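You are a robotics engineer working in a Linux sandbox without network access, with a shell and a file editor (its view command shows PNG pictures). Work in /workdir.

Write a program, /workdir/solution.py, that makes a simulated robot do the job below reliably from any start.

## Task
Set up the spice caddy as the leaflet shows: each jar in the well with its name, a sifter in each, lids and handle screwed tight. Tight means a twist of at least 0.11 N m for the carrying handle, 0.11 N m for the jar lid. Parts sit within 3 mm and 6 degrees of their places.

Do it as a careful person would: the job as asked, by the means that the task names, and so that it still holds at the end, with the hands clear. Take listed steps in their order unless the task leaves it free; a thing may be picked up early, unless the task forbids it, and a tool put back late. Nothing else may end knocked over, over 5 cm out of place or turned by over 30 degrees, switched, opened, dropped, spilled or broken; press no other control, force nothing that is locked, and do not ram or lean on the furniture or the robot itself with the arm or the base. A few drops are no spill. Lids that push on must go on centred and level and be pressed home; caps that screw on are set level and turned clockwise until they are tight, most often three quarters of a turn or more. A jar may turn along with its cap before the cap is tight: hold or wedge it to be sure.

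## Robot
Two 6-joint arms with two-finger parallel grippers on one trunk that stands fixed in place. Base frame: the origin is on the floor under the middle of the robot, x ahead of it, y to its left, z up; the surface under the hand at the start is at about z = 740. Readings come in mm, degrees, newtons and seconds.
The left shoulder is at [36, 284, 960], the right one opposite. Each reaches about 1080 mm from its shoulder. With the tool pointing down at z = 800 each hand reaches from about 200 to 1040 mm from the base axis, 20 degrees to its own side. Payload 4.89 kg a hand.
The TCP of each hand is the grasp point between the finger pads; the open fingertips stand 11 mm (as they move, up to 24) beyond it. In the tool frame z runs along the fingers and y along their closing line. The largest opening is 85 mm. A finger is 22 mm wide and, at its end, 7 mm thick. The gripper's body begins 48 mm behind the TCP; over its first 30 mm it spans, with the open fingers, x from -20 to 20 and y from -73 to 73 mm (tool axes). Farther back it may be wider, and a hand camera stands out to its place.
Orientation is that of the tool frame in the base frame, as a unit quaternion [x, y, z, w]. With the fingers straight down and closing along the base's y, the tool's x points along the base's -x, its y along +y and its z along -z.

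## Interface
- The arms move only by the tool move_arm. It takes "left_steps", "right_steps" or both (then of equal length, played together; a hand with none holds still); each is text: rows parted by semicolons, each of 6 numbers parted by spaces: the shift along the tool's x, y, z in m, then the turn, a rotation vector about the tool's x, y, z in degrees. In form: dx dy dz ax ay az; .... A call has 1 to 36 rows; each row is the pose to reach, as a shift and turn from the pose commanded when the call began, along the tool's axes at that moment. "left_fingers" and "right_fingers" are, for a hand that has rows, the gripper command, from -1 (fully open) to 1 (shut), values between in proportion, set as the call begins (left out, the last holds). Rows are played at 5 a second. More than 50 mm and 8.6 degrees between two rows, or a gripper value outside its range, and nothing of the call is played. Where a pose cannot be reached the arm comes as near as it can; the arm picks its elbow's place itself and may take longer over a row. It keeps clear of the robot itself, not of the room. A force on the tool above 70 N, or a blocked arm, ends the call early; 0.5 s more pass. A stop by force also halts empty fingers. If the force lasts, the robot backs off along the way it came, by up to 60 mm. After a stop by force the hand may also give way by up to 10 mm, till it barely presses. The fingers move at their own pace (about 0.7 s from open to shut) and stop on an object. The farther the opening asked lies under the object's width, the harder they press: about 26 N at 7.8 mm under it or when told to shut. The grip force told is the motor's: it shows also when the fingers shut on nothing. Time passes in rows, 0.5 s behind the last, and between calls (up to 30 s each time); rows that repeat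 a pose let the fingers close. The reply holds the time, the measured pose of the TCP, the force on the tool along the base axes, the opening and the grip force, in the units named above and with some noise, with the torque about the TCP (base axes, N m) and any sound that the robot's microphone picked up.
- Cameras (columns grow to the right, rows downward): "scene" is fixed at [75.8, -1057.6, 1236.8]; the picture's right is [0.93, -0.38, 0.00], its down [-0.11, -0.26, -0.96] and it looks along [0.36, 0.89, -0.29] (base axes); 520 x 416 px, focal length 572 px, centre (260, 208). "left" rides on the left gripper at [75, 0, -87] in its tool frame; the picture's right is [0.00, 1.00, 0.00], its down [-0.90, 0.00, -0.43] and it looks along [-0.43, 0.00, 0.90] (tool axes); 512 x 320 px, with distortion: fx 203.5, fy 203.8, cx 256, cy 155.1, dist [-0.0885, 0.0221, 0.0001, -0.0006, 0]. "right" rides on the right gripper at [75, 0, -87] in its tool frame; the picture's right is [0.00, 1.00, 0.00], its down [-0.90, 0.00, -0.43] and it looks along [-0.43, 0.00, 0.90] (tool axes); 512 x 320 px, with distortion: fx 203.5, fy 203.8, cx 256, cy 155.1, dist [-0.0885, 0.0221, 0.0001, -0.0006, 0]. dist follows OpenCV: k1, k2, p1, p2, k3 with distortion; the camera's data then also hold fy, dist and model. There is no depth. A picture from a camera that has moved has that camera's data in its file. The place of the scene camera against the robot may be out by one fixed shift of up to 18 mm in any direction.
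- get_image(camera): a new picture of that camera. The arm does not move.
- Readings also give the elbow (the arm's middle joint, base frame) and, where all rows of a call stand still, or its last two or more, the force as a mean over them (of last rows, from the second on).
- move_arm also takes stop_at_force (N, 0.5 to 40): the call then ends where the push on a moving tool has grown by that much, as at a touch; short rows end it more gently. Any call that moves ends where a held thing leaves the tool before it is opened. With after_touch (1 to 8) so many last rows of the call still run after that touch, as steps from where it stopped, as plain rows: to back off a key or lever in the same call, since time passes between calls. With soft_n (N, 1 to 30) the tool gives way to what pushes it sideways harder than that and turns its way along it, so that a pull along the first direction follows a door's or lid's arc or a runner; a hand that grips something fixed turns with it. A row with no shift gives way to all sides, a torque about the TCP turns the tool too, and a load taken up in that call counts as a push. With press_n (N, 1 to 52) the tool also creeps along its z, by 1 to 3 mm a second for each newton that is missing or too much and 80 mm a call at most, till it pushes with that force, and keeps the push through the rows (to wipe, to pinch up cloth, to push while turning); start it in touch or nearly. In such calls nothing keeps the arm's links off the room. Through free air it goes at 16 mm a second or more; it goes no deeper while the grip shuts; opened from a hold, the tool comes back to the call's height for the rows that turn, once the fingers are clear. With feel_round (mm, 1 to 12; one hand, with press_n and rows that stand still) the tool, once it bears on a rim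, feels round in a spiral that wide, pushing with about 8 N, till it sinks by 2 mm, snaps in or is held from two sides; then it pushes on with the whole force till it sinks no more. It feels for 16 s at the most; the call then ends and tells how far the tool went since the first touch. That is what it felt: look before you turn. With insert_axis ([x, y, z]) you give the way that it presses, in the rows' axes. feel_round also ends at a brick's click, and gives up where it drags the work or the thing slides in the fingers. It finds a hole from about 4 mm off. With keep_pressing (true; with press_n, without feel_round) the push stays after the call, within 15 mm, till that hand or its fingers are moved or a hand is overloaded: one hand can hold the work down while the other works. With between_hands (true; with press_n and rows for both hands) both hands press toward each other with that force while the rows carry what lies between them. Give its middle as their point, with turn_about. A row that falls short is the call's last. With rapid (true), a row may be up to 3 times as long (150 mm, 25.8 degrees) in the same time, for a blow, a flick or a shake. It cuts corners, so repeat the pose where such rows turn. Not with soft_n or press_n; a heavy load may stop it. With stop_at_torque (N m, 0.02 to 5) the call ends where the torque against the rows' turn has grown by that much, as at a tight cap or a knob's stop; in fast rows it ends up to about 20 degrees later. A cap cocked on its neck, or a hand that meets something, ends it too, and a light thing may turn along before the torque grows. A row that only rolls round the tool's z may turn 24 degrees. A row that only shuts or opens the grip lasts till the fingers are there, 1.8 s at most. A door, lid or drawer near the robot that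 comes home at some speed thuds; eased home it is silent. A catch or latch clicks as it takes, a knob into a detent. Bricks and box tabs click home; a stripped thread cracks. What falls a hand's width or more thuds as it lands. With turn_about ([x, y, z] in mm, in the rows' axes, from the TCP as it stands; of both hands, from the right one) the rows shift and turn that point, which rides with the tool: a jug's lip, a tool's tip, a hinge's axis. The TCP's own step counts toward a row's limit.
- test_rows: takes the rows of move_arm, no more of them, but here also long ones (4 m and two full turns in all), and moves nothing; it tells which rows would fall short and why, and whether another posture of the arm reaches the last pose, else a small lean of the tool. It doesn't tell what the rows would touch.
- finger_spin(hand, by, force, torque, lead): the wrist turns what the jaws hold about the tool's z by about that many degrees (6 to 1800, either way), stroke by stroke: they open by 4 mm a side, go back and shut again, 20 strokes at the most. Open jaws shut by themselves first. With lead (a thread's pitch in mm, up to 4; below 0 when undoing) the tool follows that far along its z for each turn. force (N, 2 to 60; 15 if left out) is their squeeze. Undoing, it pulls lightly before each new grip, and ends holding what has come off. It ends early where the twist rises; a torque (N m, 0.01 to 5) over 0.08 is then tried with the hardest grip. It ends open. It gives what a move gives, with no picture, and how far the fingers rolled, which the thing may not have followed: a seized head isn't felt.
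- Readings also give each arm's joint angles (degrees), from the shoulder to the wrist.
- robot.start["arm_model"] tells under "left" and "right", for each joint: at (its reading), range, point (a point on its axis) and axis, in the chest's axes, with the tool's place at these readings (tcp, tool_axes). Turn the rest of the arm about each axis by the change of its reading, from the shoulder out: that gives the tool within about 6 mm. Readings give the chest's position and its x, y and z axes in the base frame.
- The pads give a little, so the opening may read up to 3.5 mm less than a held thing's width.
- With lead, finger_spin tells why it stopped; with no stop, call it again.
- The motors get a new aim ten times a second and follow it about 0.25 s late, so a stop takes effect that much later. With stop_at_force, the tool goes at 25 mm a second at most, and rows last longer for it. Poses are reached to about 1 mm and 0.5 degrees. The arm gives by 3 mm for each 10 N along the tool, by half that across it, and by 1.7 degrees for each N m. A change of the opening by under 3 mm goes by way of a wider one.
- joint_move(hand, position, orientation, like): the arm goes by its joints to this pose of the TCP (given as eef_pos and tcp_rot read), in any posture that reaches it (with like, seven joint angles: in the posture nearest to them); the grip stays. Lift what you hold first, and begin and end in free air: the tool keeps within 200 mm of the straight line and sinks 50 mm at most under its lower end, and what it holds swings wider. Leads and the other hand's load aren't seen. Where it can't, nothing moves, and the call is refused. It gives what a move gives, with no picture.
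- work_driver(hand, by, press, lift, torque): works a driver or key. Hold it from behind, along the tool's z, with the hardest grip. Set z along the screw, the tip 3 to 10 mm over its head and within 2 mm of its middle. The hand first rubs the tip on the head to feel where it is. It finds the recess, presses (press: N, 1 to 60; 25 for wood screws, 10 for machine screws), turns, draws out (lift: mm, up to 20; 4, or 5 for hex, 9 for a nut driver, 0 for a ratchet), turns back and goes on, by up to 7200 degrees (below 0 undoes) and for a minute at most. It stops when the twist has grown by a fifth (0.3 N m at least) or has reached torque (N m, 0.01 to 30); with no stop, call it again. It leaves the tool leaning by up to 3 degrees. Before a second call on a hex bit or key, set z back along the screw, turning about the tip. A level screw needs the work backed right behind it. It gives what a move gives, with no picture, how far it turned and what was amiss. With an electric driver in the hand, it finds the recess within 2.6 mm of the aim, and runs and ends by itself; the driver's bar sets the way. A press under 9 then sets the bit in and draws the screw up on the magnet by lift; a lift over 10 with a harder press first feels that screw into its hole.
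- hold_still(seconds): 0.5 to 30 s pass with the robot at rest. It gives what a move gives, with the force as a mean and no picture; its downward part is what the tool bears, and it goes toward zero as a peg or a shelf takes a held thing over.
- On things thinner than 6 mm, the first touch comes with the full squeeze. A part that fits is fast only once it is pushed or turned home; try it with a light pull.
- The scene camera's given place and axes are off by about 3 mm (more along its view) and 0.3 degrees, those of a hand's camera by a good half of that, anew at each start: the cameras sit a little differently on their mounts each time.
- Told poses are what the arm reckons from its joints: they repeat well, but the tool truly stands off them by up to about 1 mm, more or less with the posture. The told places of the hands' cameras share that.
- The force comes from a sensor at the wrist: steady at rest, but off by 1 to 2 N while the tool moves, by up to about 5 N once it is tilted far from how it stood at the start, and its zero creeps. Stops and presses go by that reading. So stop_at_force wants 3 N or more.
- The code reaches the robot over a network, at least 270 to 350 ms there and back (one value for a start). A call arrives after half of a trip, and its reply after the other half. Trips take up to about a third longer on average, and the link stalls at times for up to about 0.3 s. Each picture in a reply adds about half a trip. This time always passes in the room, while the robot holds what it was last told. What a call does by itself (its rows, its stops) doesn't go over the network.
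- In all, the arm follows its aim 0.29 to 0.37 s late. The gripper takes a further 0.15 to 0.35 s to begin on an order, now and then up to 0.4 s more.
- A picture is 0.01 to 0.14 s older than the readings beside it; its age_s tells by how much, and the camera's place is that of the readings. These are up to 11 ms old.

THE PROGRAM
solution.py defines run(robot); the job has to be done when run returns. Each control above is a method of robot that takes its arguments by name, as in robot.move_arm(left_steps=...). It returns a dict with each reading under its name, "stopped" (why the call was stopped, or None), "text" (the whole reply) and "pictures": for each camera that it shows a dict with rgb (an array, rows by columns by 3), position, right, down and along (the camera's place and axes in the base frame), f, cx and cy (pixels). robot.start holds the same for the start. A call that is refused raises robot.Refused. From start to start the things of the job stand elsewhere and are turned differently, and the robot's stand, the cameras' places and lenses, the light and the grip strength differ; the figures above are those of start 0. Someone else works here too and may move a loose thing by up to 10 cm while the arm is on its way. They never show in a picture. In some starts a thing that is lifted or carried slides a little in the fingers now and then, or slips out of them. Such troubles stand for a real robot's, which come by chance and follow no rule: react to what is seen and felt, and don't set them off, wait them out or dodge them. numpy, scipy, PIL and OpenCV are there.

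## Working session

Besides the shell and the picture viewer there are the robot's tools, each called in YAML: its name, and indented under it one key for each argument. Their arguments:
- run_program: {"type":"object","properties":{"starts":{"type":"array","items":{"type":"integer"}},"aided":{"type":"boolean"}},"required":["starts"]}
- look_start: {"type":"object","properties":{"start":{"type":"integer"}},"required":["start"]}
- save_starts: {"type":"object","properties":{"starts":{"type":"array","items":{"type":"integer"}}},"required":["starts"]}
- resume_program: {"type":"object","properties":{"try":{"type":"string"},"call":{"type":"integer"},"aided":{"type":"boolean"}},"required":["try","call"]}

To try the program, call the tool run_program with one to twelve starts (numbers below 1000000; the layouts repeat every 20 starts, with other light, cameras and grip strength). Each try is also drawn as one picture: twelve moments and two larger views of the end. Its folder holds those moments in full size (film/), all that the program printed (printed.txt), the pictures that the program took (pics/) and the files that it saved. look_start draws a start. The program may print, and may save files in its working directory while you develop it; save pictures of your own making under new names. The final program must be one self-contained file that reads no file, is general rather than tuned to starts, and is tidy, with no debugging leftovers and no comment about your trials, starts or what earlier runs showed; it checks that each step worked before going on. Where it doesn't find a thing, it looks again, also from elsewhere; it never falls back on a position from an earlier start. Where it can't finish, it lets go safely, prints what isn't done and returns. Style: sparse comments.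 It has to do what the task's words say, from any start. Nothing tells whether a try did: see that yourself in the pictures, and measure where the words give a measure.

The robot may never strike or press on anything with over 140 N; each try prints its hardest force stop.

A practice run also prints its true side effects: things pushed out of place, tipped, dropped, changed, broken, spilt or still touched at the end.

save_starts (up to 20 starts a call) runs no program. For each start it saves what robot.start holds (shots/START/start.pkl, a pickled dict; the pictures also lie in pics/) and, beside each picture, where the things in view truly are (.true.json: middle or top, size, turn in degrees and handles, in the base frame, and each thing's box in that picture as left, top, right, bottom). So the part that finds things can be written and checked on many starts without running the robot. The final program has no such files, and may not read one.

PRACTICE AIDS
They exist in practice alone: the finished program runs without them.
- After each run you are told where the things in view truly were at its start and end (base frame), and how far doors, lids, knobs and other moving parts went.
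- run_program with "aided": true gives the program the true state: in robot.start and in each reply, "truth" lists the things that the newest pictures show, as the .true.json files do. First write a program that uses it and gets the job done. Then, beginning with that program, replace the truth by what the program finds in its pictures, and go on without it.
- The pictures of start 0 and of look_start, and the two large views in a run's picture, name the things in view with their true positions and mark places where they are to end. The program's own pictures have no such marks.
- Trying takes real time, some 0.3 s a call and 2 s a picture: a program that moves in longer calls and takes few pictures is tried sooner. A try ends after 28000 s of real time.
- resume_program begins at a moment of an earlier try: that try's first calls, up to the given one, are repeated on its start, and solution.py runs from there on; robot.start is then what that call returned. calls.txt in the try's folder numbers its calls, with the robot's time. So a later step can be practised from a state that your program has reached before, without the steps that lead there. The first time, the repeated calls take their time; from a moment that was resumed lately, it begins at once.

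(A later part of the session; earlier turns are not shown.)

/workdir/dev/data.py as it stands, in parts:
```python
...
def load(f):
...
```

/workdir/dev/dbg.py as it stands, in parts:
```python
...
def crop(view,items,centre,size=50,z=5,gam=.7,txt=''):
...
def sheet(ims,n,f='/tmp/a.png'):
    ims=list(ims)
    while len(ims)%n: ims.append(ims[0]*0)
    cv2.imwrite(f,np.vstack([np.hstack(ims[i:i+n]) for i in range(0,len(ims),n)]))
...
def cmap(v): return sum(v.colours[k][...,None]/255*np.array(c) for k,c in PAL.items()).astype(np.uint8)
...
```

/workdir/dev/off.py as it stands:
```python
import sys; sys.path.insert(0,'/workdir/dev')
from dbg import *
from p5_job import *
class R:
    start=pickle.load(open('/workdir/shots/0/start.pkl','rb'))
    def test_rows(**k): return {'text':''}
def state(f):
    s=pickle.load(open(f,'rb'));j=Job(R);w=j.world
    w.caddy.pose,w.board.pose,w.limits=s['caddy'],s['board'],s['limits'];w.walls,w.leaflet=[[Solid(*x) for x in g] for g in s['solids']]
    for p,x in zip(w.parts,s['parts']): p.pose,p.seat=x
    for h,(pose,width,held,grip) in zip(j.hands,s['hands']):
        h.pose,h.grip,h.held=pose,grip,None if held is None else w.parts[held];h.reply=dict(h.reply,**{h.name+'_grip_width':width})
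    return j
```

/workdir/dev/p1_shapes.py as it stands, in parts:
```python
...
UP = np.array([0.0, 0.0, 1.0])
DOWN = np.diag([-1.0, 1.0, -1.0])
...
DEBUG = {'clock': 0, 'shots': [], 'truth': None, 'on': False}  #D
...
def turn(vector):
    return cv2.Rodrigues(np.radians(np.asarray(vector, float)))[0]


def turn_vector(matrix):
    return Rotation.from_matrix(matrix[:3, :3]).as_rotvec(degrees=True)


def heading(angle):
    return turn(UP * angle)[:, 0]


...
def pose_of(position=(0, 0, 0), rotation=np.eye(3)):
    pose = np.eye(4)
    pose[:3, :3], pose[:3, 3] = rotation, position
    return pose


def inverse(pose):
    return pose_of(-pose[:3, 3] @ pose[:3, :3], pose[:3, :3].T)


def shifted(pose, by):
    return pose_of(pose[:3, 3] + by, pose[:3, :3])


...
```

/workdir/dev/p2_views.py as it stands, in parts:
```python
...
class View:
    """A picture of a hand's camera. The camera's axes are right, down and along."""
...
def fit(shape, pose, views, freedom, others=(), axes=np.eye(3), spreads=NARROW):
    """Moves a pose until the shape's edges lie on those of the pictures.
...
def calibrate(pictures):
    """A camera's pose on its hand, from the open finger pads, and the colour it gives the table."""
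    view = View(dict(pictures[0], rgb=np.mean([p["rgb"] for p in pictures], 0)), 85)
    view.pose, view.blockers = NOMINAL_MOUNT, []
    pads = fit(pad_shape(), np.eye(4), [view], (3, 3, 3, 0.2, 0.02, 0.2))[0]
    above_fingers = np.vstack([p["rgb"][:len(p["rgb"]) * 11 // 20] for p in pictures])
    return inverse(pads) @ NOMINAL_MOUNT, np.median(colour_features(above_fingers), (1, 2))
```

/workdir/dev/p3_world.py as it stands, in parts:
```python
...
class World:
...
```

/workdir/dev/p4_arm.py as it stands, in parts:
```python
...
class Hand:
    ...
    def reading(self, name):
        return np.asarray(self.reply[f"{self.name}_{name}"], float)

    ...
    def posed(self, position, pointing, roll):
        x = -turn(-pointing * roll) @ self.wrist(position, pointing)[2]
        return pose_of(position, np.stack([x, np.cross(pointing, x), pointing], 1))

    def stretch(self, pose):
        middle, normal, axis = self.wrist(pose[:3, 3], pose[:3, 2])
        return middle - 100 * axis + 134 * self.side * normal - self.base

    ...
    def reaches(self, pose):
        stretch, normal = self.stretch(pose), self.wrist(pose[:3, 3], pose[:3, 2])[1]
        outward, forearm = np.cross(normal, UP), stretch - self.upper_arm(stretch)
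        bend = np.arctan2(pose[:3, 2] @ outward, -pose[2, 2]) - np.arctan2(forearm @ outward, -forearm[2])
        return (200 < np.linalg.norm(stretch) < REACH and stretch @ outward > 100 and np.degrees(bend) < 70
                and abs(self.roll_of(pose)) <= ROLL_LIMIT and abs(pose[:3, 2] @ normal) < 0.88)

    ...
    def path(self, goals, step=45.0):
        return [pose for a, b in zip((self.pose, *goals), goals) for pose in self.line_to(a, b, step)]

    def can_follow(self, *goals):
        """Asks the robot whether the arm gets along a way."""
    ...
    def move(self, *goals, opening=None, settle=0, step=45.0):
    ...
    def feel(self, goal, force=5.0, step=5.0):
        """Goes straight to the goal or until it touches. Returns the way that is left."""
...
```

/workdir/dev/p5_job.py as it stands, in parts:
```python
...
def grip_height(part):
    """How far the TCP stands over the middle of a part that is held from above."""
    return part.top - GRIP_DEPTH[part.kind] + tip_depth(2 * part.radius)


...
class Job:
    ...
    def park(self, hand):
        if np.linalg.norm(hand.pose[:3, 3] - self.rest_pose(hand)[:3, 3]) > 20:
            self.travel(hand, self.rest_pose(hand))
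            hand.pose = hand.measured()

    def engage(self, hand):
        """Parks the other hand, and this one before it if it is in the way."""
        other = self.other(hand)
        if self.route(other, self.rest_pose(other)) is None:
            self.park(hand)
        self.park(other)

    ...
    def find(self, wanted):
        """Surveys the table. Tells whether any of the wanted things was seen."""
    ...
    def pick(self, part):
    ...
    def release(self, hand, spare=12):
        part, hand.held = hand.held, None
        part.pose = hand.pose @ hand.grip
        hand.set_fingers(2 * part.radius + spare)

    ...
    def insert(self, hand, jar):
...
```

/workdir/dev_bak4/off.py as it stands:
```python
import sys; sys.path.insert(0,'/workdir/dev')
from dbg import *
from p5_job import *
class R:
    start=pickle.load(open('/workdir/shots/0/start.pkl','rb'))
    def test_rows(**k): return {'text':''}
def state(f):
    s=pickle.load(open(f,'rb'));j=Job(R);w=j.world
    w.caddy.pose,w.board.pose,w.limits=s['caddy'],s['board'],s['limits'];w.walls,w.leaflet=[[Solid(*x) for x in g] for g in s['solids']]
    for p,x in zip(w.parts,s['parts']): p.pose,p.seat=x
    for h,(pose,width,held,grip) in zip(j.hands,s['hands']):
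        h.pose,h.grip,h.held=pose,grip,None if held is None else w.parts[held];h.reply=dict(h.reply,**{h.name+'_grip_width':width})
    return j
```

View /tmp/a.png

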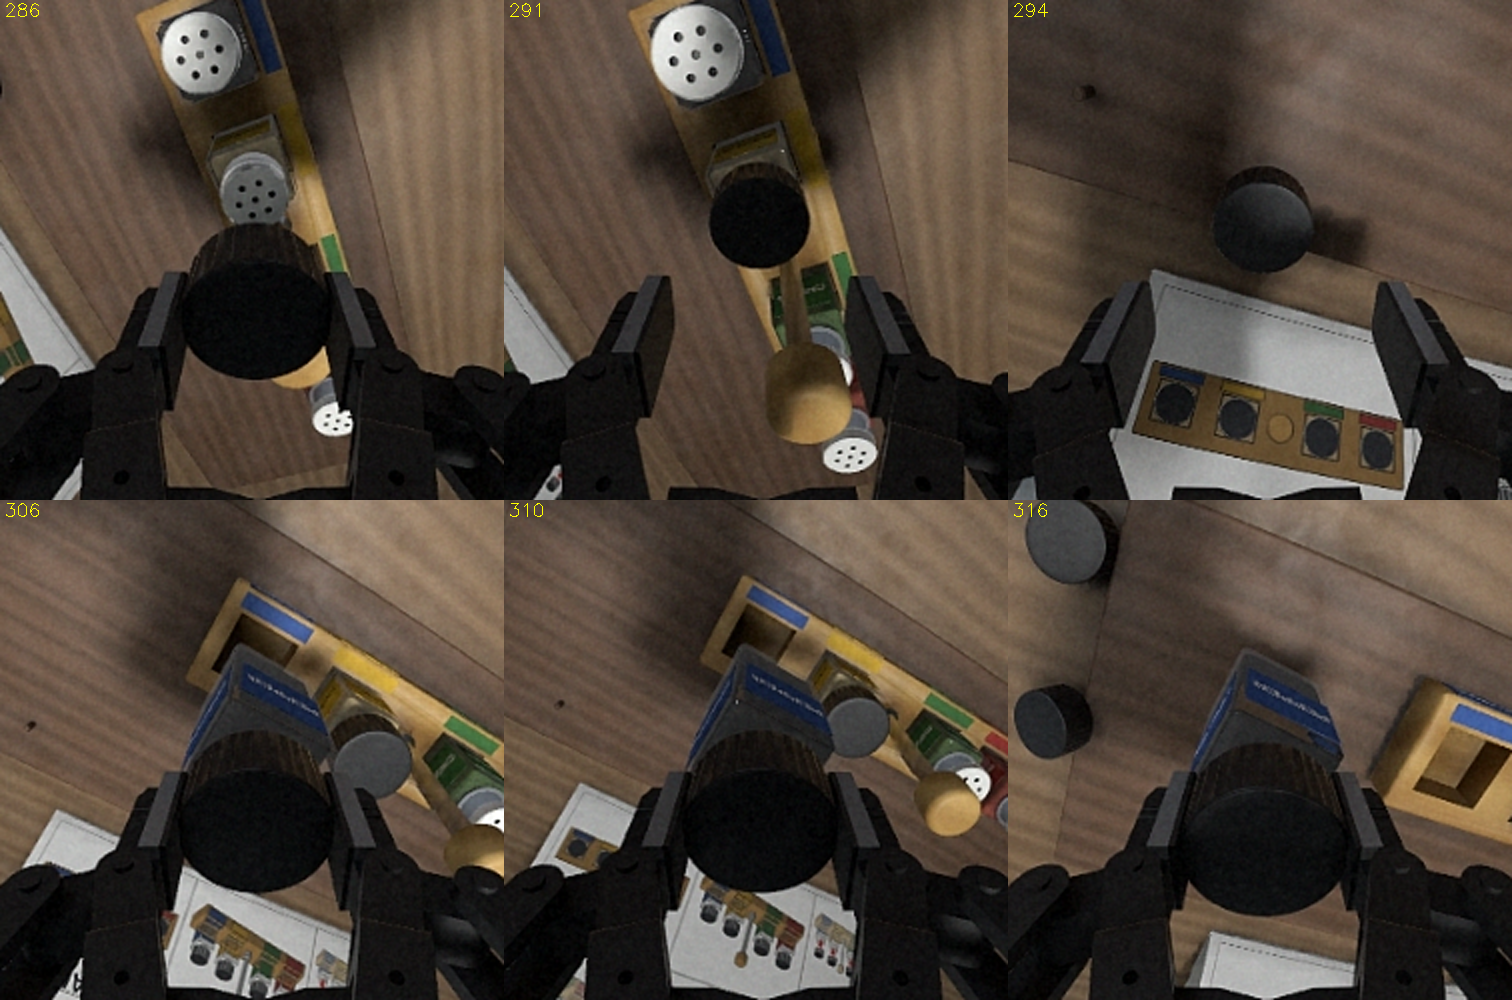

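```bash
cd /workdir; cat runs/023_start61/pics/300_right.json; echo; cat > dev/pl.py <<'EOF'
import sys; sys.path.insert(0,'/workdir/dev')
from off import *
import json,glob
def pics(run,hand):
    out={}
    for f in sorted(glob.glob(f'/workdir/runs/{run}/pics/*_{hand}.png')):
        n=int(f.split('/')[-1].split('_')[0])
        if n: out[n]=dict(json.load(open(f[:-3]+'json')),rgb=cv2.imread(f)[...,::-1].copy())
    return out
EOF
cat > /tmp/t4.py <<'EOF'
import sys; sys.path.insert(0,'/workdir/dev')
from pl import *
P=pics('023_start61','right'); cam=calibrate(list(P.values())[:6])
w=World(); part=w.lids[0]
grip=inverse(pose_of(UP*grip_height(part),DOWN))
ims=[]
for n in (286,300,306,310):
    v=View(P[n],44,*cam); exp=v.tool@grip; axes=v.tool[:3,:3]
    kept=fit(part.shape, exp, [v], (2, 0.2, 0.5, 0.2, 0.3, 0.2), axes=axes)
    d=inverse(v.tool)@kept[0]; print(n,'tool',v.tool[:3,3],'kept',d[:3,3]-grip[:3,3],round(kept[1],2))
    R=[]
    for slide in (-3,0,3,6,9):
        for swing in (0,-5,5):
            r=fit(part.shape,shifted(v.tool@pose_of(rotation=turn((0,swing,0)))@grip,-slide*UP),[v],(3,.2,3,.2,4,.2),axes=axes); R.append(r)
    for r in sorted(R,key=second)[::-1][:3]:
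        d=inverse(v.tool)@r[0]; print('    ',d[:3,3]-grip[:3,3],turn_vector(d[:3,:3]@grip[:3,:3].T),round(r[1],2),r[2])
    ims.append(crop(v,[(part.shape,kept[0]),(part.shape,max(R,key=second)[0])],exp[:3,3],60,4,.5,str(n)))
sheet(ims,2)
EOF
python3 /tmp/t4.py
```

```text
{"position": [562.5, -87.5, 1065.8], "right": [-0.5027, 0.8644, 0.0005], "down": [0.7808, 0.4539, 0.4293], "along": [0.3709, 0.2162, -0.9032], "f": 203.5, "cx": 256.0, "cy": 155.1, "fy": 203.8, "dist": [-0.0885, 0.0221, 0.0001, -0.0006, 0], "model": "radial", "age_s": 0.035}
286 tool [627.97  23.82 977.61] kept [0.56 0.01 0.31] 0.78
     [ 0.07 -0.02  1.03] [ 0.01 -1.05  0.00] 0.81 47
     [-0.02 -0.04  1.16] [ 0.01 -1.16  0.00] 0.81 47
     [ 0.17 -0.01  0.89] [ 0.01 -0.93 -0.00] 0.81 47
300 tool [627.26 -49.79 978.75] kept [-0.09  0.02  0.01] 0.81
     [-0.01  0.01 -0.01] [ 0.01 -0.85  0.00] 0.85 45
     [-0.15  0.01  0.19] [ 0.01 -1.20 -0.00] 0.85 45
     [-0.07  0.01  0.08] [ 0.01 -1.15 -0.00] 0.84 45
306 tool [628.27 -49.60 978.96] kept [-2.17 -0.03 -0.13] 0.52
     [-0.44  0.01 -3.78] [-0.00 -1.96 -0.00] 0.81 45
     [-0.45  0.00 -3.80] [-0.00 -2.11 -0.00] 0.8 45
     [-0.55  0.01 -3.67] [-0.00 -2.19  0.00] 0.8 45
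310 tool [ 628.26  -49.42 1028.84] kept [-2.18 -0.02 -0.10] 0.49
     [-0.37  0.02 -4.02] [ 0.01 -0.68 -0.00] 0.8 45
     [-0.45  0.02 -3.91] [ 0.01 -0.77 -0.00] 0.8 45
     [-0.24  0.02 -4.21] [-0.00 -0.12 -0.00] 0.8 45
```

View /tmp/a.png

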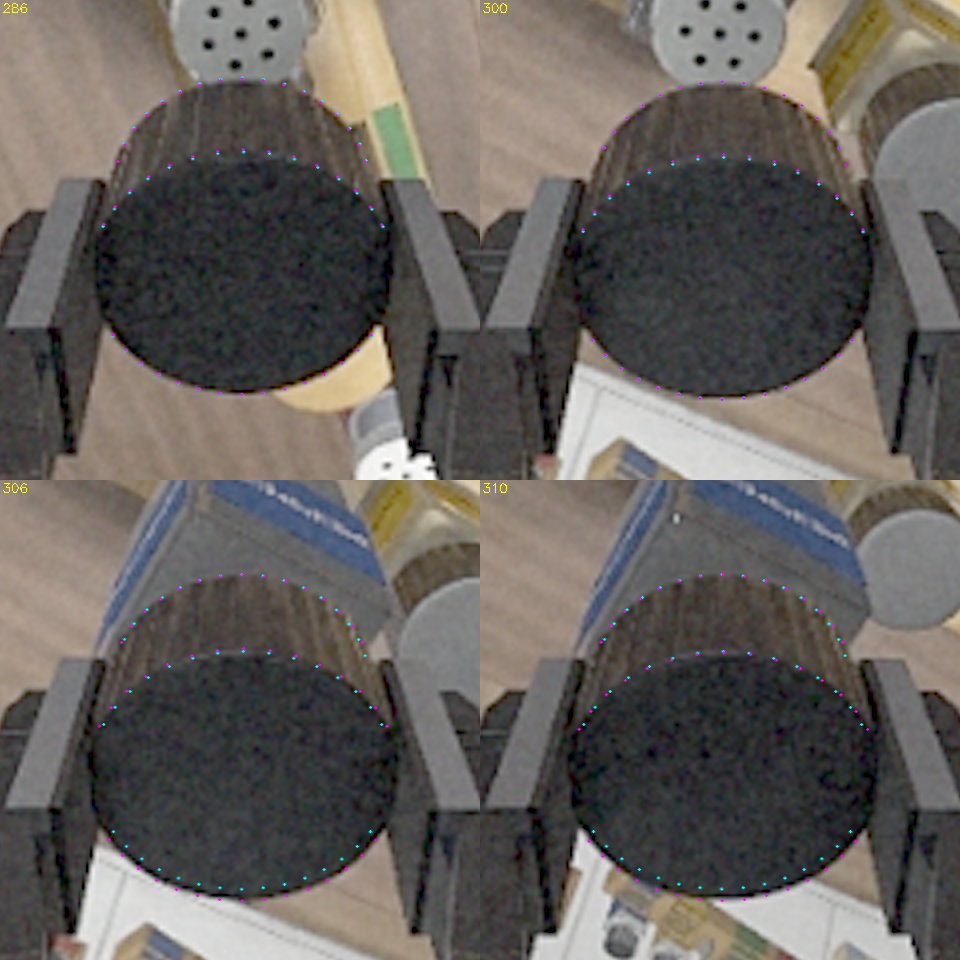

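View /workdir/runs/023_start65/film.png

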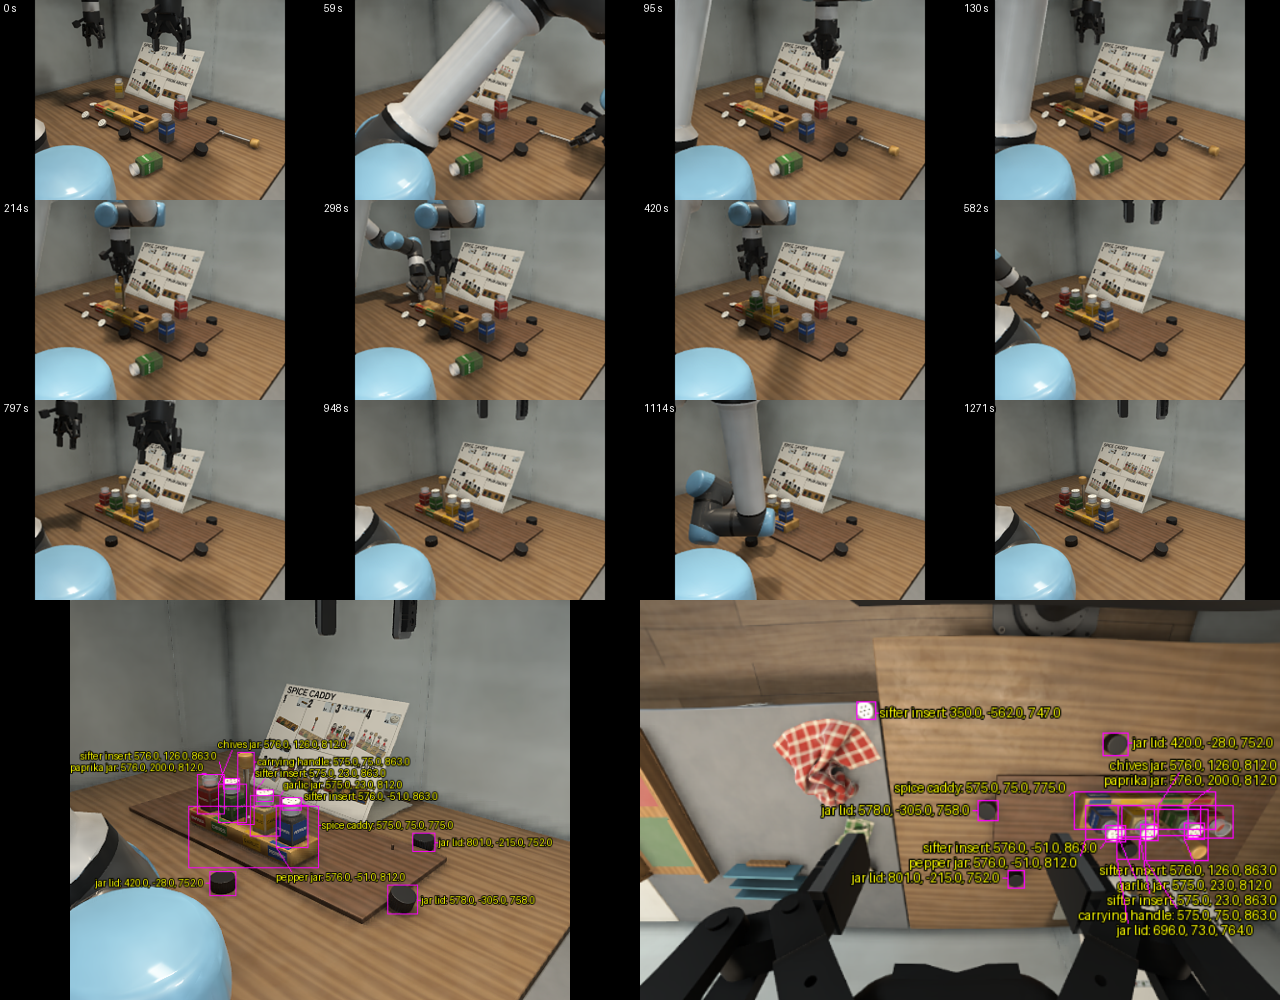

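```bash
cd /workdir; awk '{printf "%s:%s ", $2, substr($4,1,1)}' runs/023_start65/calls.txt | cut -c2200-6000; echo; python3 - <<'EOF'
import glob,json
for f in sorted(glob.glob('/workdir/runs/023_start65/pics/*.json'))[70:]:
    j=json.load(open(f)); print(f.split('/')[-1][:-5],[round(x) for x in j['position']],[round(x,1) for x in j['along']],end='; ')
EOF
```

```text
617.5:g 618.0:g 620.3:m 620.7:g 621.2:g 623.4:m 623.7:g 624.2:g 626.4:m 626.7:g 627.1:g 641.9:m 644.9:m 647.1:m 647.5:g 648.1:g 650.4:m 650.8:g 651.3:g 653.8:m 654.2:g 654.7:g 656.7:m 657.0:g 657.5:g 660.0:m 660.2:g 660.7:g 662.9:m 663.2:g 663.7:g 678.8:m 681.0:m 681.3:g 683.5:m 683.8:g 686.2:m 686.6:g 695.4:m 698.8:m 699.1:g 701.4:m 701.7:g 704.0:m 704.3:g 711.7:t 714.6:m 714.9:g 716.4:m 718.7:m 721.2:m 722.8:m 724.3:m 724.5:g 726.6:t 729.2:m 729.6:g 731.3:m 734.0:m 735.8:m 737.5:m 737.8:t 739.4:m 741.6:m 742.0:g 744.2:m 744.5:g 746.9:m 747.3:g 757.4:m 760.0:m 760.3:g 760.7:g 763.0:m 763.3:g 763.8:g 765.9:m 766.2:g 766.7:g 769.1:m 769.4:g 769.9:g 772.0:m 772.4:g 772.9:g 775.1:m 775.4:g 775.9:g 791.9:m 795.0:m 797.2:m 797.6:g 798.1:g 800.4:m 800.7:g 801.2:g 803.5:m 803.8:g 804.4:g 806.3:m 806.6:g 807.1:g 809.6:m 809.9:g 810.4:g 812.5:m 812.8:g 813.3:g 827.8:m 830.0:m 830.3:g 832.5:m 832.8:g 835.2:m 835.6:g 843.4:m 843.8:g 845.9:m 846.3:g 848.6:m 848.9:g 855.5:m 855.8:g 858.0:m 858.3:g 860.6:m 860.9:g 867.9:m 870.5:m 870.9:g 871.4:g 873.5:m 873.9:g 874.4:g 876.5:m 876.9:g 877.4:g 879.8:m 880.0:g 880.5:g 882.6:m 883.0:g 883.4:g 885.6:m 886.0:g 886.5:g 897.8:m 900.9:m 903.1:m 903.4:g 903.9:g 906.2:m 906.6:g 907.1:g 909.5:m 909.8:g 910.3:g 912.2:m 912.6:g 913.0:g 915.5:m 915.8:g 916.2:g 918.4:m 918.7:g 919.2:g 932.0:m 934.2:m 934.5:g 936.7:m 937.0:g 939.4:m 939.8:g 947.8:m 950.4:m 950.7:g 951.1:g 953.3:m 953.6:g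 954.1:g 956.2:m 956.5:g 957.0:g 959.4:m 959.7:g 960.1:g 962.3:m 962.7:g 963.1:g 965.3:m 965.6:g 966.1:g 978.5:m 981.6:m 983.8:m 984.1:g 984.6:g 987.0:m 987.3:g 987.8:g 990.4:m 990.8:g 991.4:g 993.3:m 993.6:g 994.1:g 996.4:m 996.8:g 997.3:g 999.5:m 999.8:g 1000.2:g 1013.0:m 1015.2:m 1015.5:g 1017.7:m 1018.0:g 1020.4:m 1020.7:g 1028.4:m 1031.8:m 1032.2:g 1034.3:m 1034.7:g 1037.1:m 1037.4:g 1044.7:m 1045.0:g 1047.2:m 1047.5:g 1049.8:m 1050.2:g 1056.0:t 1059.3:m 1059.6:g 1063.1:m 1063.4:g 1065.5:m 1065.9:g 1068.2:m 1068.6:g 1073.8:t 1077.1:m 1077.4:g 1080.8:m 1081.2:g 1083.3:m 1083.7:g 1086.0:m 1086.4:g 1092.8:t 1096.0:m 1096.3:g 1099.8:m 1100.2:g 1102.3:m 1102.7:g 1105.0:m 1105.3:g 1110.6:t 1113.8:m 1114.2:g 1117.7:m 1118.2:g 1120.3:m 1120.6:g 1122.9:m 1123.3:g 1129.2:t 1132.4:m 1132.7:g 1136.2:m 1136.5:g 1138.6:m 1139.0:g 1141.3:m 1141.6:g 1145.9:t 1149.1:m 1149.5:g 1153.1:m 1153.4:g 1155.5:m 1155.9:g 1158.2:m 1158.5:g 1165.4:m 1165.7:g 1167.8:m 1168.2:g 1170.5:m 1170.9:g 1179.0:m 1181.5:m 1181.8:g 1182.3:g 1184.5:m 1184.8:g 1185.3:g 1187.4:m 1187.7:g 1188.2:g 1190.5:m 1190.8:g 1191.3:g 1193.4:m 1193.7:g 1194.2:g 1196.3:m 1196.7:g 1197.1:g 1209.6:m 1212.7:m 1214.8:m 1215.1:g 1215.6:g 1218.0:m 1218.3:g 1218.8:g 1221.1:m 1221.4:g 1221.8:g 1223.8:m 1224.1:g 1224.6:g 1226.9:m 1227.2:g 1227.7:g 1229.9:m 1230.2:g 1230.7:g 1243.1:m 1245.3:m 1245.8:g 1248.0:m 1248.2:g 1250.6:m 1250.9:g 1256.5:m 1256.8:g 1259.0:m 1259.4:g 1261.7:m 1262.1:g 1270.7:m 

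314_left [503, -52, 1032] [0.4, -0.0, -0.9]; 317_left [421, 310, 1169] [0.3, -0.0, -1.0]; 318_right [420, -130, 1169] [0.3, 0.0, -1.0]; 321_left [582, 310, 1169] [0.3, 0.0, -1.0]; 322_right [581, -130, 1169] [0.3, 0.0, -1.0]; 324_left [724, 310, 1157] [0.4, -0.0, -0.9]; 325_right [724, -131, 1157] [0.4, -0.0, -0.9]; 327_left [724, 99, 1157] [0.4, 0.0, -0.9]; 328_right [724, -341, 1157] [0.4, 0.0, -0.9]; 330_left [581, 100, 1169] [0.3, -0.0, -1.0]; 331_right [581, -339, 1168] [0.3, 0.0, -1.0]; 333_left [422, 99, 1170] [0.3, 0.0, -1.0]; 334_right [422, -340, 1170] [0.3, 0.0, -1.0]; 339_left [360, 200, 1169] [0.3, -0.0, -1.0]; 340_right [361, -241, 1168] [0.3, 0.0, -1.0]; 342_left [512, 340, 1168] [0.3, -0.0, -1.0]; 343_right [510, -101, 1169] [0.3, 0.0, -1.0]; 345_left [644, 200, 1158] [0.4, -0.0, -0.9]; 346_right [645, -240, 1158] [0.4, -0.0, -0.9]; 348_left [775, 200, 1156] [0.4, -0.0, -0.9]; 349_right [774, -241, 1157] [0.4, 0.0, -0.9]; 351_left [644, 30, 1158] [0.4, 0.0, -0.9]; 352_right [645, -410, 1159] [0.4, -0.0, -0.9]; 354_left [501, 30, 1168] [0.3, -0.0, -1.0]; 355_right [500, -410, 1168] [0.3, 0.0, -1.0]; 358_left [441, 154, 1118] [0.4, 0.0, -0.9]; 361_left [521, 224, 1116] [0.4, -0.0, -0.9]; 363_left [520, 84, 1117] [0.4, -0.0, -0.9]; 366_right [439, -7, 1116] [0.4, 0.0, -0.9]; 368_right [521, 64, 1117] [0.4, -0.0, -0.9]; 370_right [521, -77, 1117] [0.4, 0.0, -0.9]; 373_right [352, -31, 893] [0.7, -0.0, -0.7]; 380_right [373, -28, 876] [0.7, -0.0, -0.7]; 383_right [351, -28, 893] [0.4, 0.0, -0.9]; 391_right [407, -47, 1117] [0.4, -0.0, -0.9]; 393_right [488, 22, 1117] [0.4, -0.0, -0.9]; 395_right [488, -118, 1117] [0.4, 0.0, -0.9]; 399_left [421, 310, 1168] [0.3, 0.0, -1.0]; 400_right [423, -130, 1168] [0.3, -0.0, -1.0]; 402_left [581, 310, 1168] [0.3, -0.0, -1.0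]; 403_right [581, -131, 1168] [0.3, 0.0, -1.0]; 405_left [724, 311, 1157] [0.4, 0.0, -0.9]; 406_right [726, -129, 1157] [0.4, -0.0, -0.9]; 408_left [726, 99, 1157] [0.4, -0.0, -0.9]; 409_right [726, -341, 1156] [0.4, 0.0, -0.9]; 411_left [582, 99, 1169] [0.3, 0.0, -1.0]; 412_right [581, -340, 1168] [0.3, -0.0, -1.0]; 414_left [421, 101, 1168] [0.3, -0.0, -1.0]; 415_right [422, -340, 1168] [0.3, 0.0, -1.0]; 420_left [362, 200, 1169] [0.3, -0.0, -1.0]; 421_right [362, -240, 1170] [0.3, 0.0, -1.0]; 423_left [511, 340, 1168] [0.3, -0.0, -1.0]; 424_right [512, -101, 1169] [0.3, 0.0, -1.0]; 426_left [645, 199, 1157] [0.4, 0.0, -0.9]; 427_right [645, -241, 1157] [0.4, 0.0, -0.9]; 429_left [774, 200, 1158] [0.4, -0.0, -0.9]; 430_right [775, -239, 1157] [0.4, -0.0, -0.9]; 432_left [644, 30, 1156] [0.4, -0.0, -0.9]; 433_right [646, -410, 1157] [0.4, -0.0, -0.9]; 435_left [501, 31, 1168] [0.3, 0.0, -1.0]; 436_right [502, -411, 1168] [0.3, 0.0, -1.0]; 439_left [441, 154, 1117] [0.4, -0.0, -0.9]; 441_left [521, 223, 1117] [0.4, 0.0, -0.9]; 443_left [521, 85, 1118] [0.4, -0.0, -0.9]; 446_left [417, 193, 1117] [0.4, -0.0, -0.9]; 448_left [497, 264, 1118] [0.4, 0.0, -0.9]; 450_left [498, 124, 1117] [0.4, -0.0, -0.9]; 452_left [418, 192, 1117] [0.4, 0.0, -0.9]; 454_left [498, 263, 1117] [0.4, 0.0, -0.9]; 456_left [498, 122, 1118] [0.4, -0.0, -0.9]; 459_left [421, 310, 1169] [0.3, -0.0, -1.0]; 460_right [422, -130, 1168] [0.3, -0.0, -1.0]; 462_left [582, 310, 1169] [0.3, -0.0, -1.0]; 463_right [582, -131, 1169] [0.3, -0.0, -1.0]; 465_left [725, 310, 1157] [0.4, 0.0, -0.9]; 466_right [725, -130, 1156] [0.4, 0.0, -0.9]; 468_left [724, 100, 1156] [0.4, 0.0, -0.9]; 469_right [725, -340, 1157] [0.4, -0.0, -0.9]; 471_left [581, 100, 1168] [0.3, -0.0, -1.0]; 472_right [582, -340, 1168] [0.3, -0.0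, -1.0]; 474_left [422, 99, 1170] [0.3, 0.0, -1.0]; 475_right [422, -341, 1169] [0.3, -0.0, -1.0]; 480_left [362, 201, 1169] [0.3, 0.0, -1.0]; 481_right [362, -241, 1168] [0.3, -0.0, -1.0]; 483_left [510, 340, 1169] [0.3, 0.0, -1.0]; 484_right [511, -100, 1169] [0.3, 0.0, -1.0]; 486_left [645, 200, 1157] [0.4, -0.0, -0.9]; 487_right [646, -240, 1157] [0.4, -0.0, -0.9]; 489_left [775, 200, 1157] [0.4, 0.0, -0.9]; 490_right [776, -240, 1157] [0.4, -0.0, -0.9]; 492_left [644, 31, 1156] [0.4, 0.0, -0.9]; 493_right [645, -410, 1156] [0.4, -0.0, -0.9]; 495_left [502, 30, 1169] [0.3, 0.0, -1.0]; 496_right [502, -410, 1168] [0.3, -0.0, -1.0]; 499_left [442, 153, 1118] [0.4, -0.0, -0.9]; 501_left [522, 224, 1117] [0.4, -0.0, -0.9]; 503_left [522, 84, 1117] [0.4, 0.0, -0.9]; 507_left [422, 310, 1169] [0.3, -0.0, -1.0]; 508_right [421, -130, 1168] [0.3, 0.0, -1.0]; 510_left [581, 311, 1168] [0.3, -0.0, -1.0]; 511_right [582, -131, 1168] [0.3, 0.0, -1.0]; 513_left [724, 311, 1157] [0.4, 0.0, -0.9]; 514_right [726, -129, 1157] [0.4, -0.0, -0.9]; 516_left [724, 99, 1156] [0.4, -0.0, -0.9]; 517_right [726, -340, 1157] [0.4, 0.0, -0.9]; 519_left [582, 99, 1169] [0.3, -0.0, -1.0]; 520_right [582, -339, 1168] [0.3, -0.0, -1.0]; 522_left [421, 98, 1169] [0.3, 0.0, -1.0]; 523_right [422, -340, 1168] [0.3, -0.0, -1.0]; 527_left [361, 201, 1169] [0.3, -0.0, -1.0]; 528_right [361, -240, 1168] [0.3, 0.0, -1.0]; 530_left [511, 339, 1169] [0.3, 0.0, -1.0]; 531_right [512, -100, 1169] [0.3, 0.0, -1.0]; 533_left [644, 199, 1156] [0.4, -0.0, -0.9]; 534_right [646, -241, 1157] [0.4, 0.0, -0.9]; 536_left [775, 200, 1157] [0.4, -0.0, -0.9]; 537_right [775, -240, 1157] [0.4, 0.0, -0.9]; 539_left [645, 29, 1157] [0.4, 0.0, -0.9]; 540_right [645, -410, 1157] [0.4, 0.0, -0.9]; 543_left [501, 31, 1168] [0.3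, 0.0, -1.0]; 544_right [502, -409, 1168] [0.3, -0.0, -1.0]; 547_left [441, 153, 1117] [0.4, 0.0, -0.9]; 549_left [521, 223, 1117] [0.4, 0.0, -0.9]; 551_left [521, 84, 1117] [0.4, -0.0, -0.9]; 554_right [442, -6, 1118] [0.4, 0.0, -0.9]; 556_right [521, 64, 1117] [0.4, 0.0, -0.9]; 558_right [521, -76, 1117] [0.4, -0.0, -0.9]; 560_right [409, -49, 1117] [0.4, 0.0, -0.9]; 562_right [489, 21, 1117] [0.4, 0.0, -0.9]; 564_right [488, -118, 1117] [0.4, 0.0, -0.9]; 568_right [364, -51, 844] [1.0, 0.0, -0.2]; 570_right [405, -48, 1116] [0.4, -0.0, -0.9]; 572_right [484, 21, 1116] [0.4, -0.0, -0.9]; 574_right [485, -118, 1117] [0.4, 0.0, -0.9]; 577_right [364, -48, 843] [1.0, -0.0, -0.2]; 579_right [405, -48, 1117] [0.4, -0.0, -0.9]; 581_right [485, 22, 1117] [0.4, -0.0, -0.9]; 583_right [484, -118, 1116] [0.4, 0.0, -0.9]; 586_right [362, -47, 846] [1.0, -0.0, -0.2]; 588_right [405, -49, 1117] [0.4, 0.0, -0.9]; 590_right [485, 23, 1117] [0.4, 0.0, -0.9]; 592_right [485, -118, 1117] [0.4, 0.0, -0.9]; 596_right [364, -50, 844] [1.0, 0.0, -0.2]; 598_right [405, -49, 1117] [0.4, 0.0, -0.9]; 600_right [485, 22, 1117] [0.4, -0.0, -0.9]; 602_right [485, -119, 1116] [0.4, -0.0, -0.9]; 605_right [363, -52, 844] [1.0, 0.0, -0.2]; 607_right [405, -49, 1117] [0.4, 0.0, -0.9]; 609_right [485, 21, 1117] [0.4, 0.0, -0.9]; 611_right [484, -119, 1117] [0.4, -0.0, -0.9]; 614_right [363, -54, 845] [1.0, 0.0, -0.2]; 616_right [405, -51, 1117] [0.4, -0.0, -0.9]; 618_right [485, 18, 1117] [0.4, -0.0, -0.9]; 620_right [485, -122, 1117] [0.4, 0.0, -0.9]; 622_right [406, -52, 1117] [0.4, -0.0, -0.9]; 624_right [485, 17, 1116] [0.4, -0.0, -0.9]; 626_right [485, -123, 1117] [0.4, 0.0, -0.9]; 630_left [422, 310, 1168] [0.3, -0.0, -1.0]; 631_right [421, -130, 1168] [0.3, -0.0, -1.0]; 633_left [581, 310, 1168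] [0.3, -0.0, -1.0]; 634_right [581, -131, 1169] [0.3, 0.0, -1.0]; 636_left [725, 309, 1157] [0.4, 0.0, -0.9]; 637_right [724, -130, 1158] [0.4, -0.0, -0.9]; 639_left [724, 100, 1157] [0.4, -0.0, -0.9]; 640_right [724, -340, 1156] [0.4, -0.0, -0.9]; 642_left [581, 100, 1168] [0.3, -0.0, -1.0]; 643_right [582, -340, 1170] [0.3, -0.0, -1.0]; 645_left [421, 100, 1168] [0.3, -0.0, -1.0]; 646_right [422, -341, 1169] [0.3, 0.0, -1.0]; 650_left [361, 200, 1168] [0.3, 0.0, -1.0]; 651_right [361, -241, 1169] [0.3, 0.0, -1.0]; 653_left [512, 340, 1168] [0.3, 0.0, -1.0]; 654_right [512, -101, 1168] [0.3, 0.0, -1.0]; 656_left [645, 200, 1158] [0.4, -0.0, -0.9]; 657_right [644, -240, 1158] [0.4, -0.0, -0.9]; 659_left [775, 200, 1157] [0.4, 0.0, -0.9]; 660_right [775, -240, 1158] [0.4, 0.0, -0.9]; 662_left [644, 30, 1157] [0.4, 0.0, -0.9]; 663_right [645, -409, 1158] [0.4, -0.0, -0.9]; 665_left [500, 30, 1169] [0.3, -0.0, -1.0]; 666_right [501, -411, 1168] [0.3, 0.0, -1.0]; 670_left [442, 153, 1118] [0.4, 0.0, -0.9]; 672_left [521, 224, 1117] [0.4, -0.0, -0.9]; 674_left [521, 84, 1117] [0.4, -0.0, -0.9]; 676_left [417, 187, 1117] [0.4, 0.0, -0.9]; 678_left [498, 259, 1117] [0.4, -0.0, -0.9]; 680_left [497, 118, 1117] [0.4, -0.0, -0.9]; 
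```

```bash
cd /workdir; cat > /tmp/t5.py <<'EOF'
import sys; sys.path.insert(0,'/workdir/dev')
from pl import *
ims=[]
P=pics('023_start65','right'); K=list(P)
cam=calibrate(list(P.values())[:6])
for n in (K[5],334):
    ims.append(P[n]['rgb'][...,::-1])
v=View(P[334],85,*cam); ims.append(cmap(v))
for r in ('023_start62','023_start69','023_start78','023_start74','023_start64','023_start71'):
    P=pics(r,'right'); K=list(P); ims.append(P[K[5]]['rgb'][...,::-1])
sheet(ims,3)
EOF
python3 /tmp/t5.py
```

```text
(no output)
```

View /tmp/a.png

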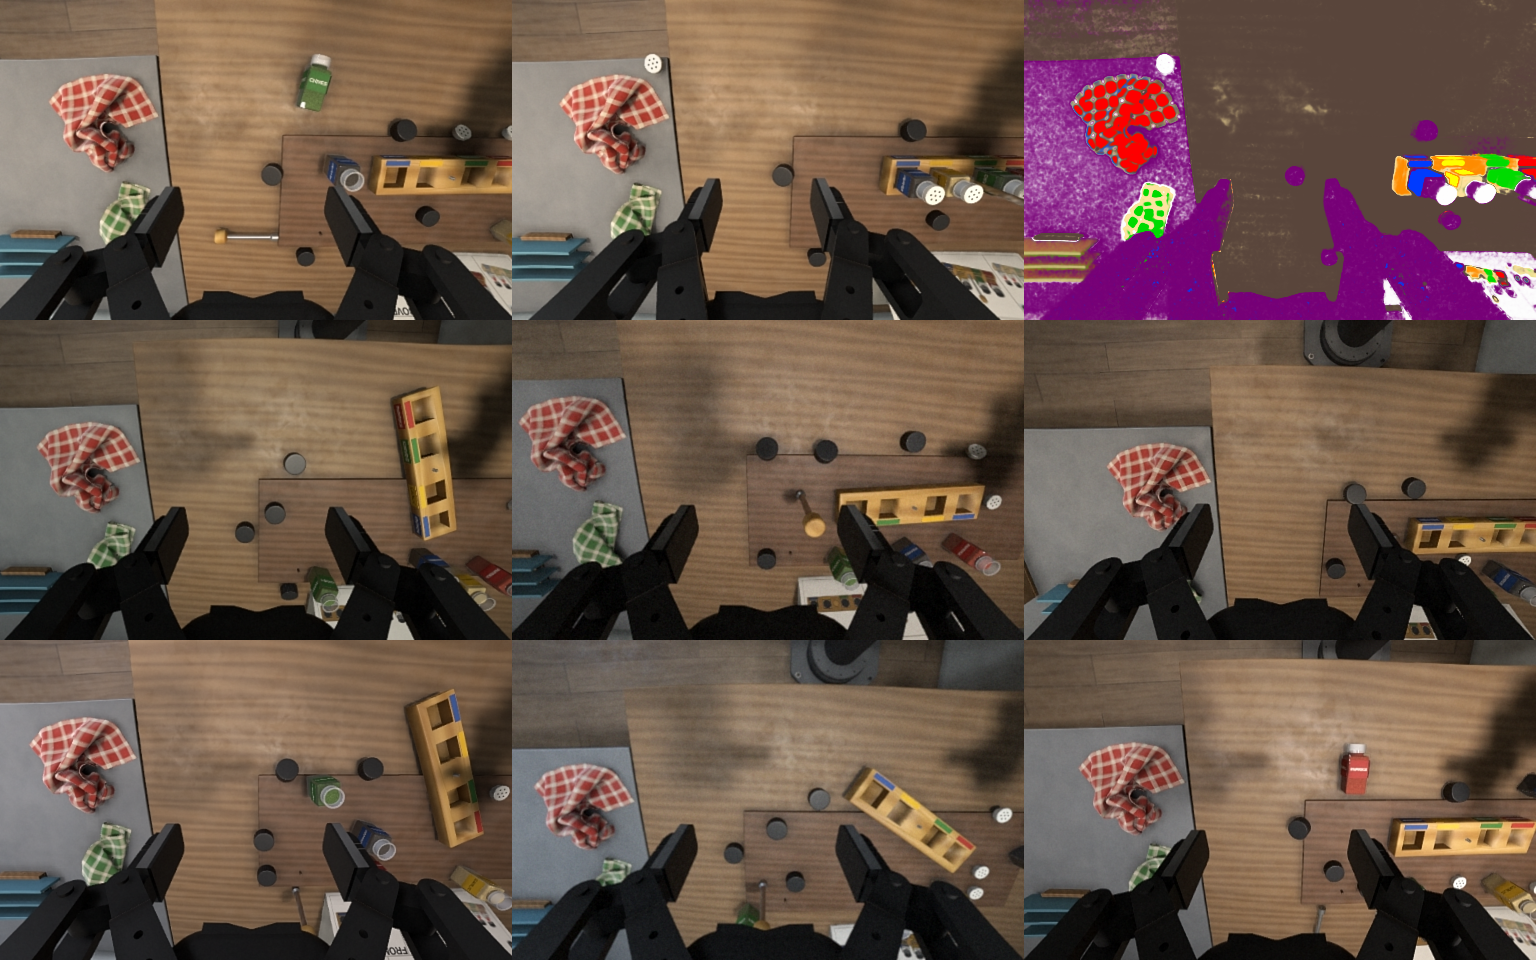

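```bash
cd /workdir/dev; cat exp.py; cat x_inj.py; cat > x_w.py <<'EOF'
def run(robot):
    DEBUG['on'] = True
    job = Job(robot); w = job.world
    job.find([w.caddy])
    def weigh(hand, tag):
        for s in (0.6, 1.5):
            v = [robot.hold_still(seconds=s)[f'{hand.name}_wrist_force'][2] for _ in range(5)]
            print(tag, s, v)
    for part in (w.jars[2], w.jars[0]):
        job.in_work = part
        hand = job.pick(part)
        weigh(hand, part.name)
        p = hand.pose
        hand.feel(shifted(p, UP * -70), 4.0, 3.0)
        print('touch', hand.reading('wrist_force'))
        hand.move(shifted(hand.pose, UP * 8))
        weigh(hand, 'lifted 8')
        hand.feel(shifted(p, UP * -70), 4.0, 3.0)
        job.release(hand, 24)
        hand.move(shifted(hand.pose, UP * 8))
        weigh(hand, 'empty')
        hand.move(shifted(hand.pose, UP * 70))
        weigh(hand, 'empty up')
    for d in (330, 310, 290, 270, 250, 230):
        hand = job.hands[1]; job.engage(hand); job.park(hand)
        g = hand.posed(np.r_[hand.base[:2] + d * heading(-20)[:2], 771], -UP, 0)
        print(d, np.linalg.norm(hand.stretch(g)), hand.reaches(g), hand.can_follow(shifted(g, UP * 200), g))
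EOF
python3 exp.py x_w.py
```

```text
"""python3 exp.py file.py : solution.py = debug build with run replaced by the file's"""
import sys,subprocess
subprocess.run(['python3','build.py'],cwd='/workdir/dev')
s=open('/workdir/solution.py').read()
open('/workdir/solution.py','w').write(s[:s.index('def run(robot)')]+open(sys.argv[1]).read())
def run(robot):
    import pickle
    DEBUG['on']=True
    job=Job(robot);rng=np.random.default_rng(int(abs(robot.start['left_eef_pos'][0])*10)+int(robot.start['pictures']['left']['rgb'].sum()%1000))
    left={'handle':int(rng.random()<.3),'jar':int(rng.random()<.6),'sifter':2,'lid':2}
    orig=job.insert
    def insert(hand,jar):
        k=hand.held.kind
        if left[k] and not hand.held.failures and (k=='handle' or rng.random()<.6):
            left[k]-=1
            p=hand.eased(shifted(hand.pose,UP*rng.uniform(20,70)))
            if k in('lid','sifter'):
                q=p@pose_of(rotation=turn((0,rng.choice([-25,25]),0)))
                if hand.reaches(q): p=q
            hand.move(p);note('INJECT',hand.held.name)
            hand.set_fingers(75);hand.set_fingers(0);hand.check_held()
        return orig(hand,jar)
    job.insert=insert
    try: job.work();job.withdraw()
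    finally: pickle.dump(DEBUG['shots'],open('shots.pkl','wb'))
    todo = [step[0] for step in job.open_steps()]
    print(f"Not done: {'; '.join(todo)}." if todo else "The spice caddy is set up.")
2011 lines
```

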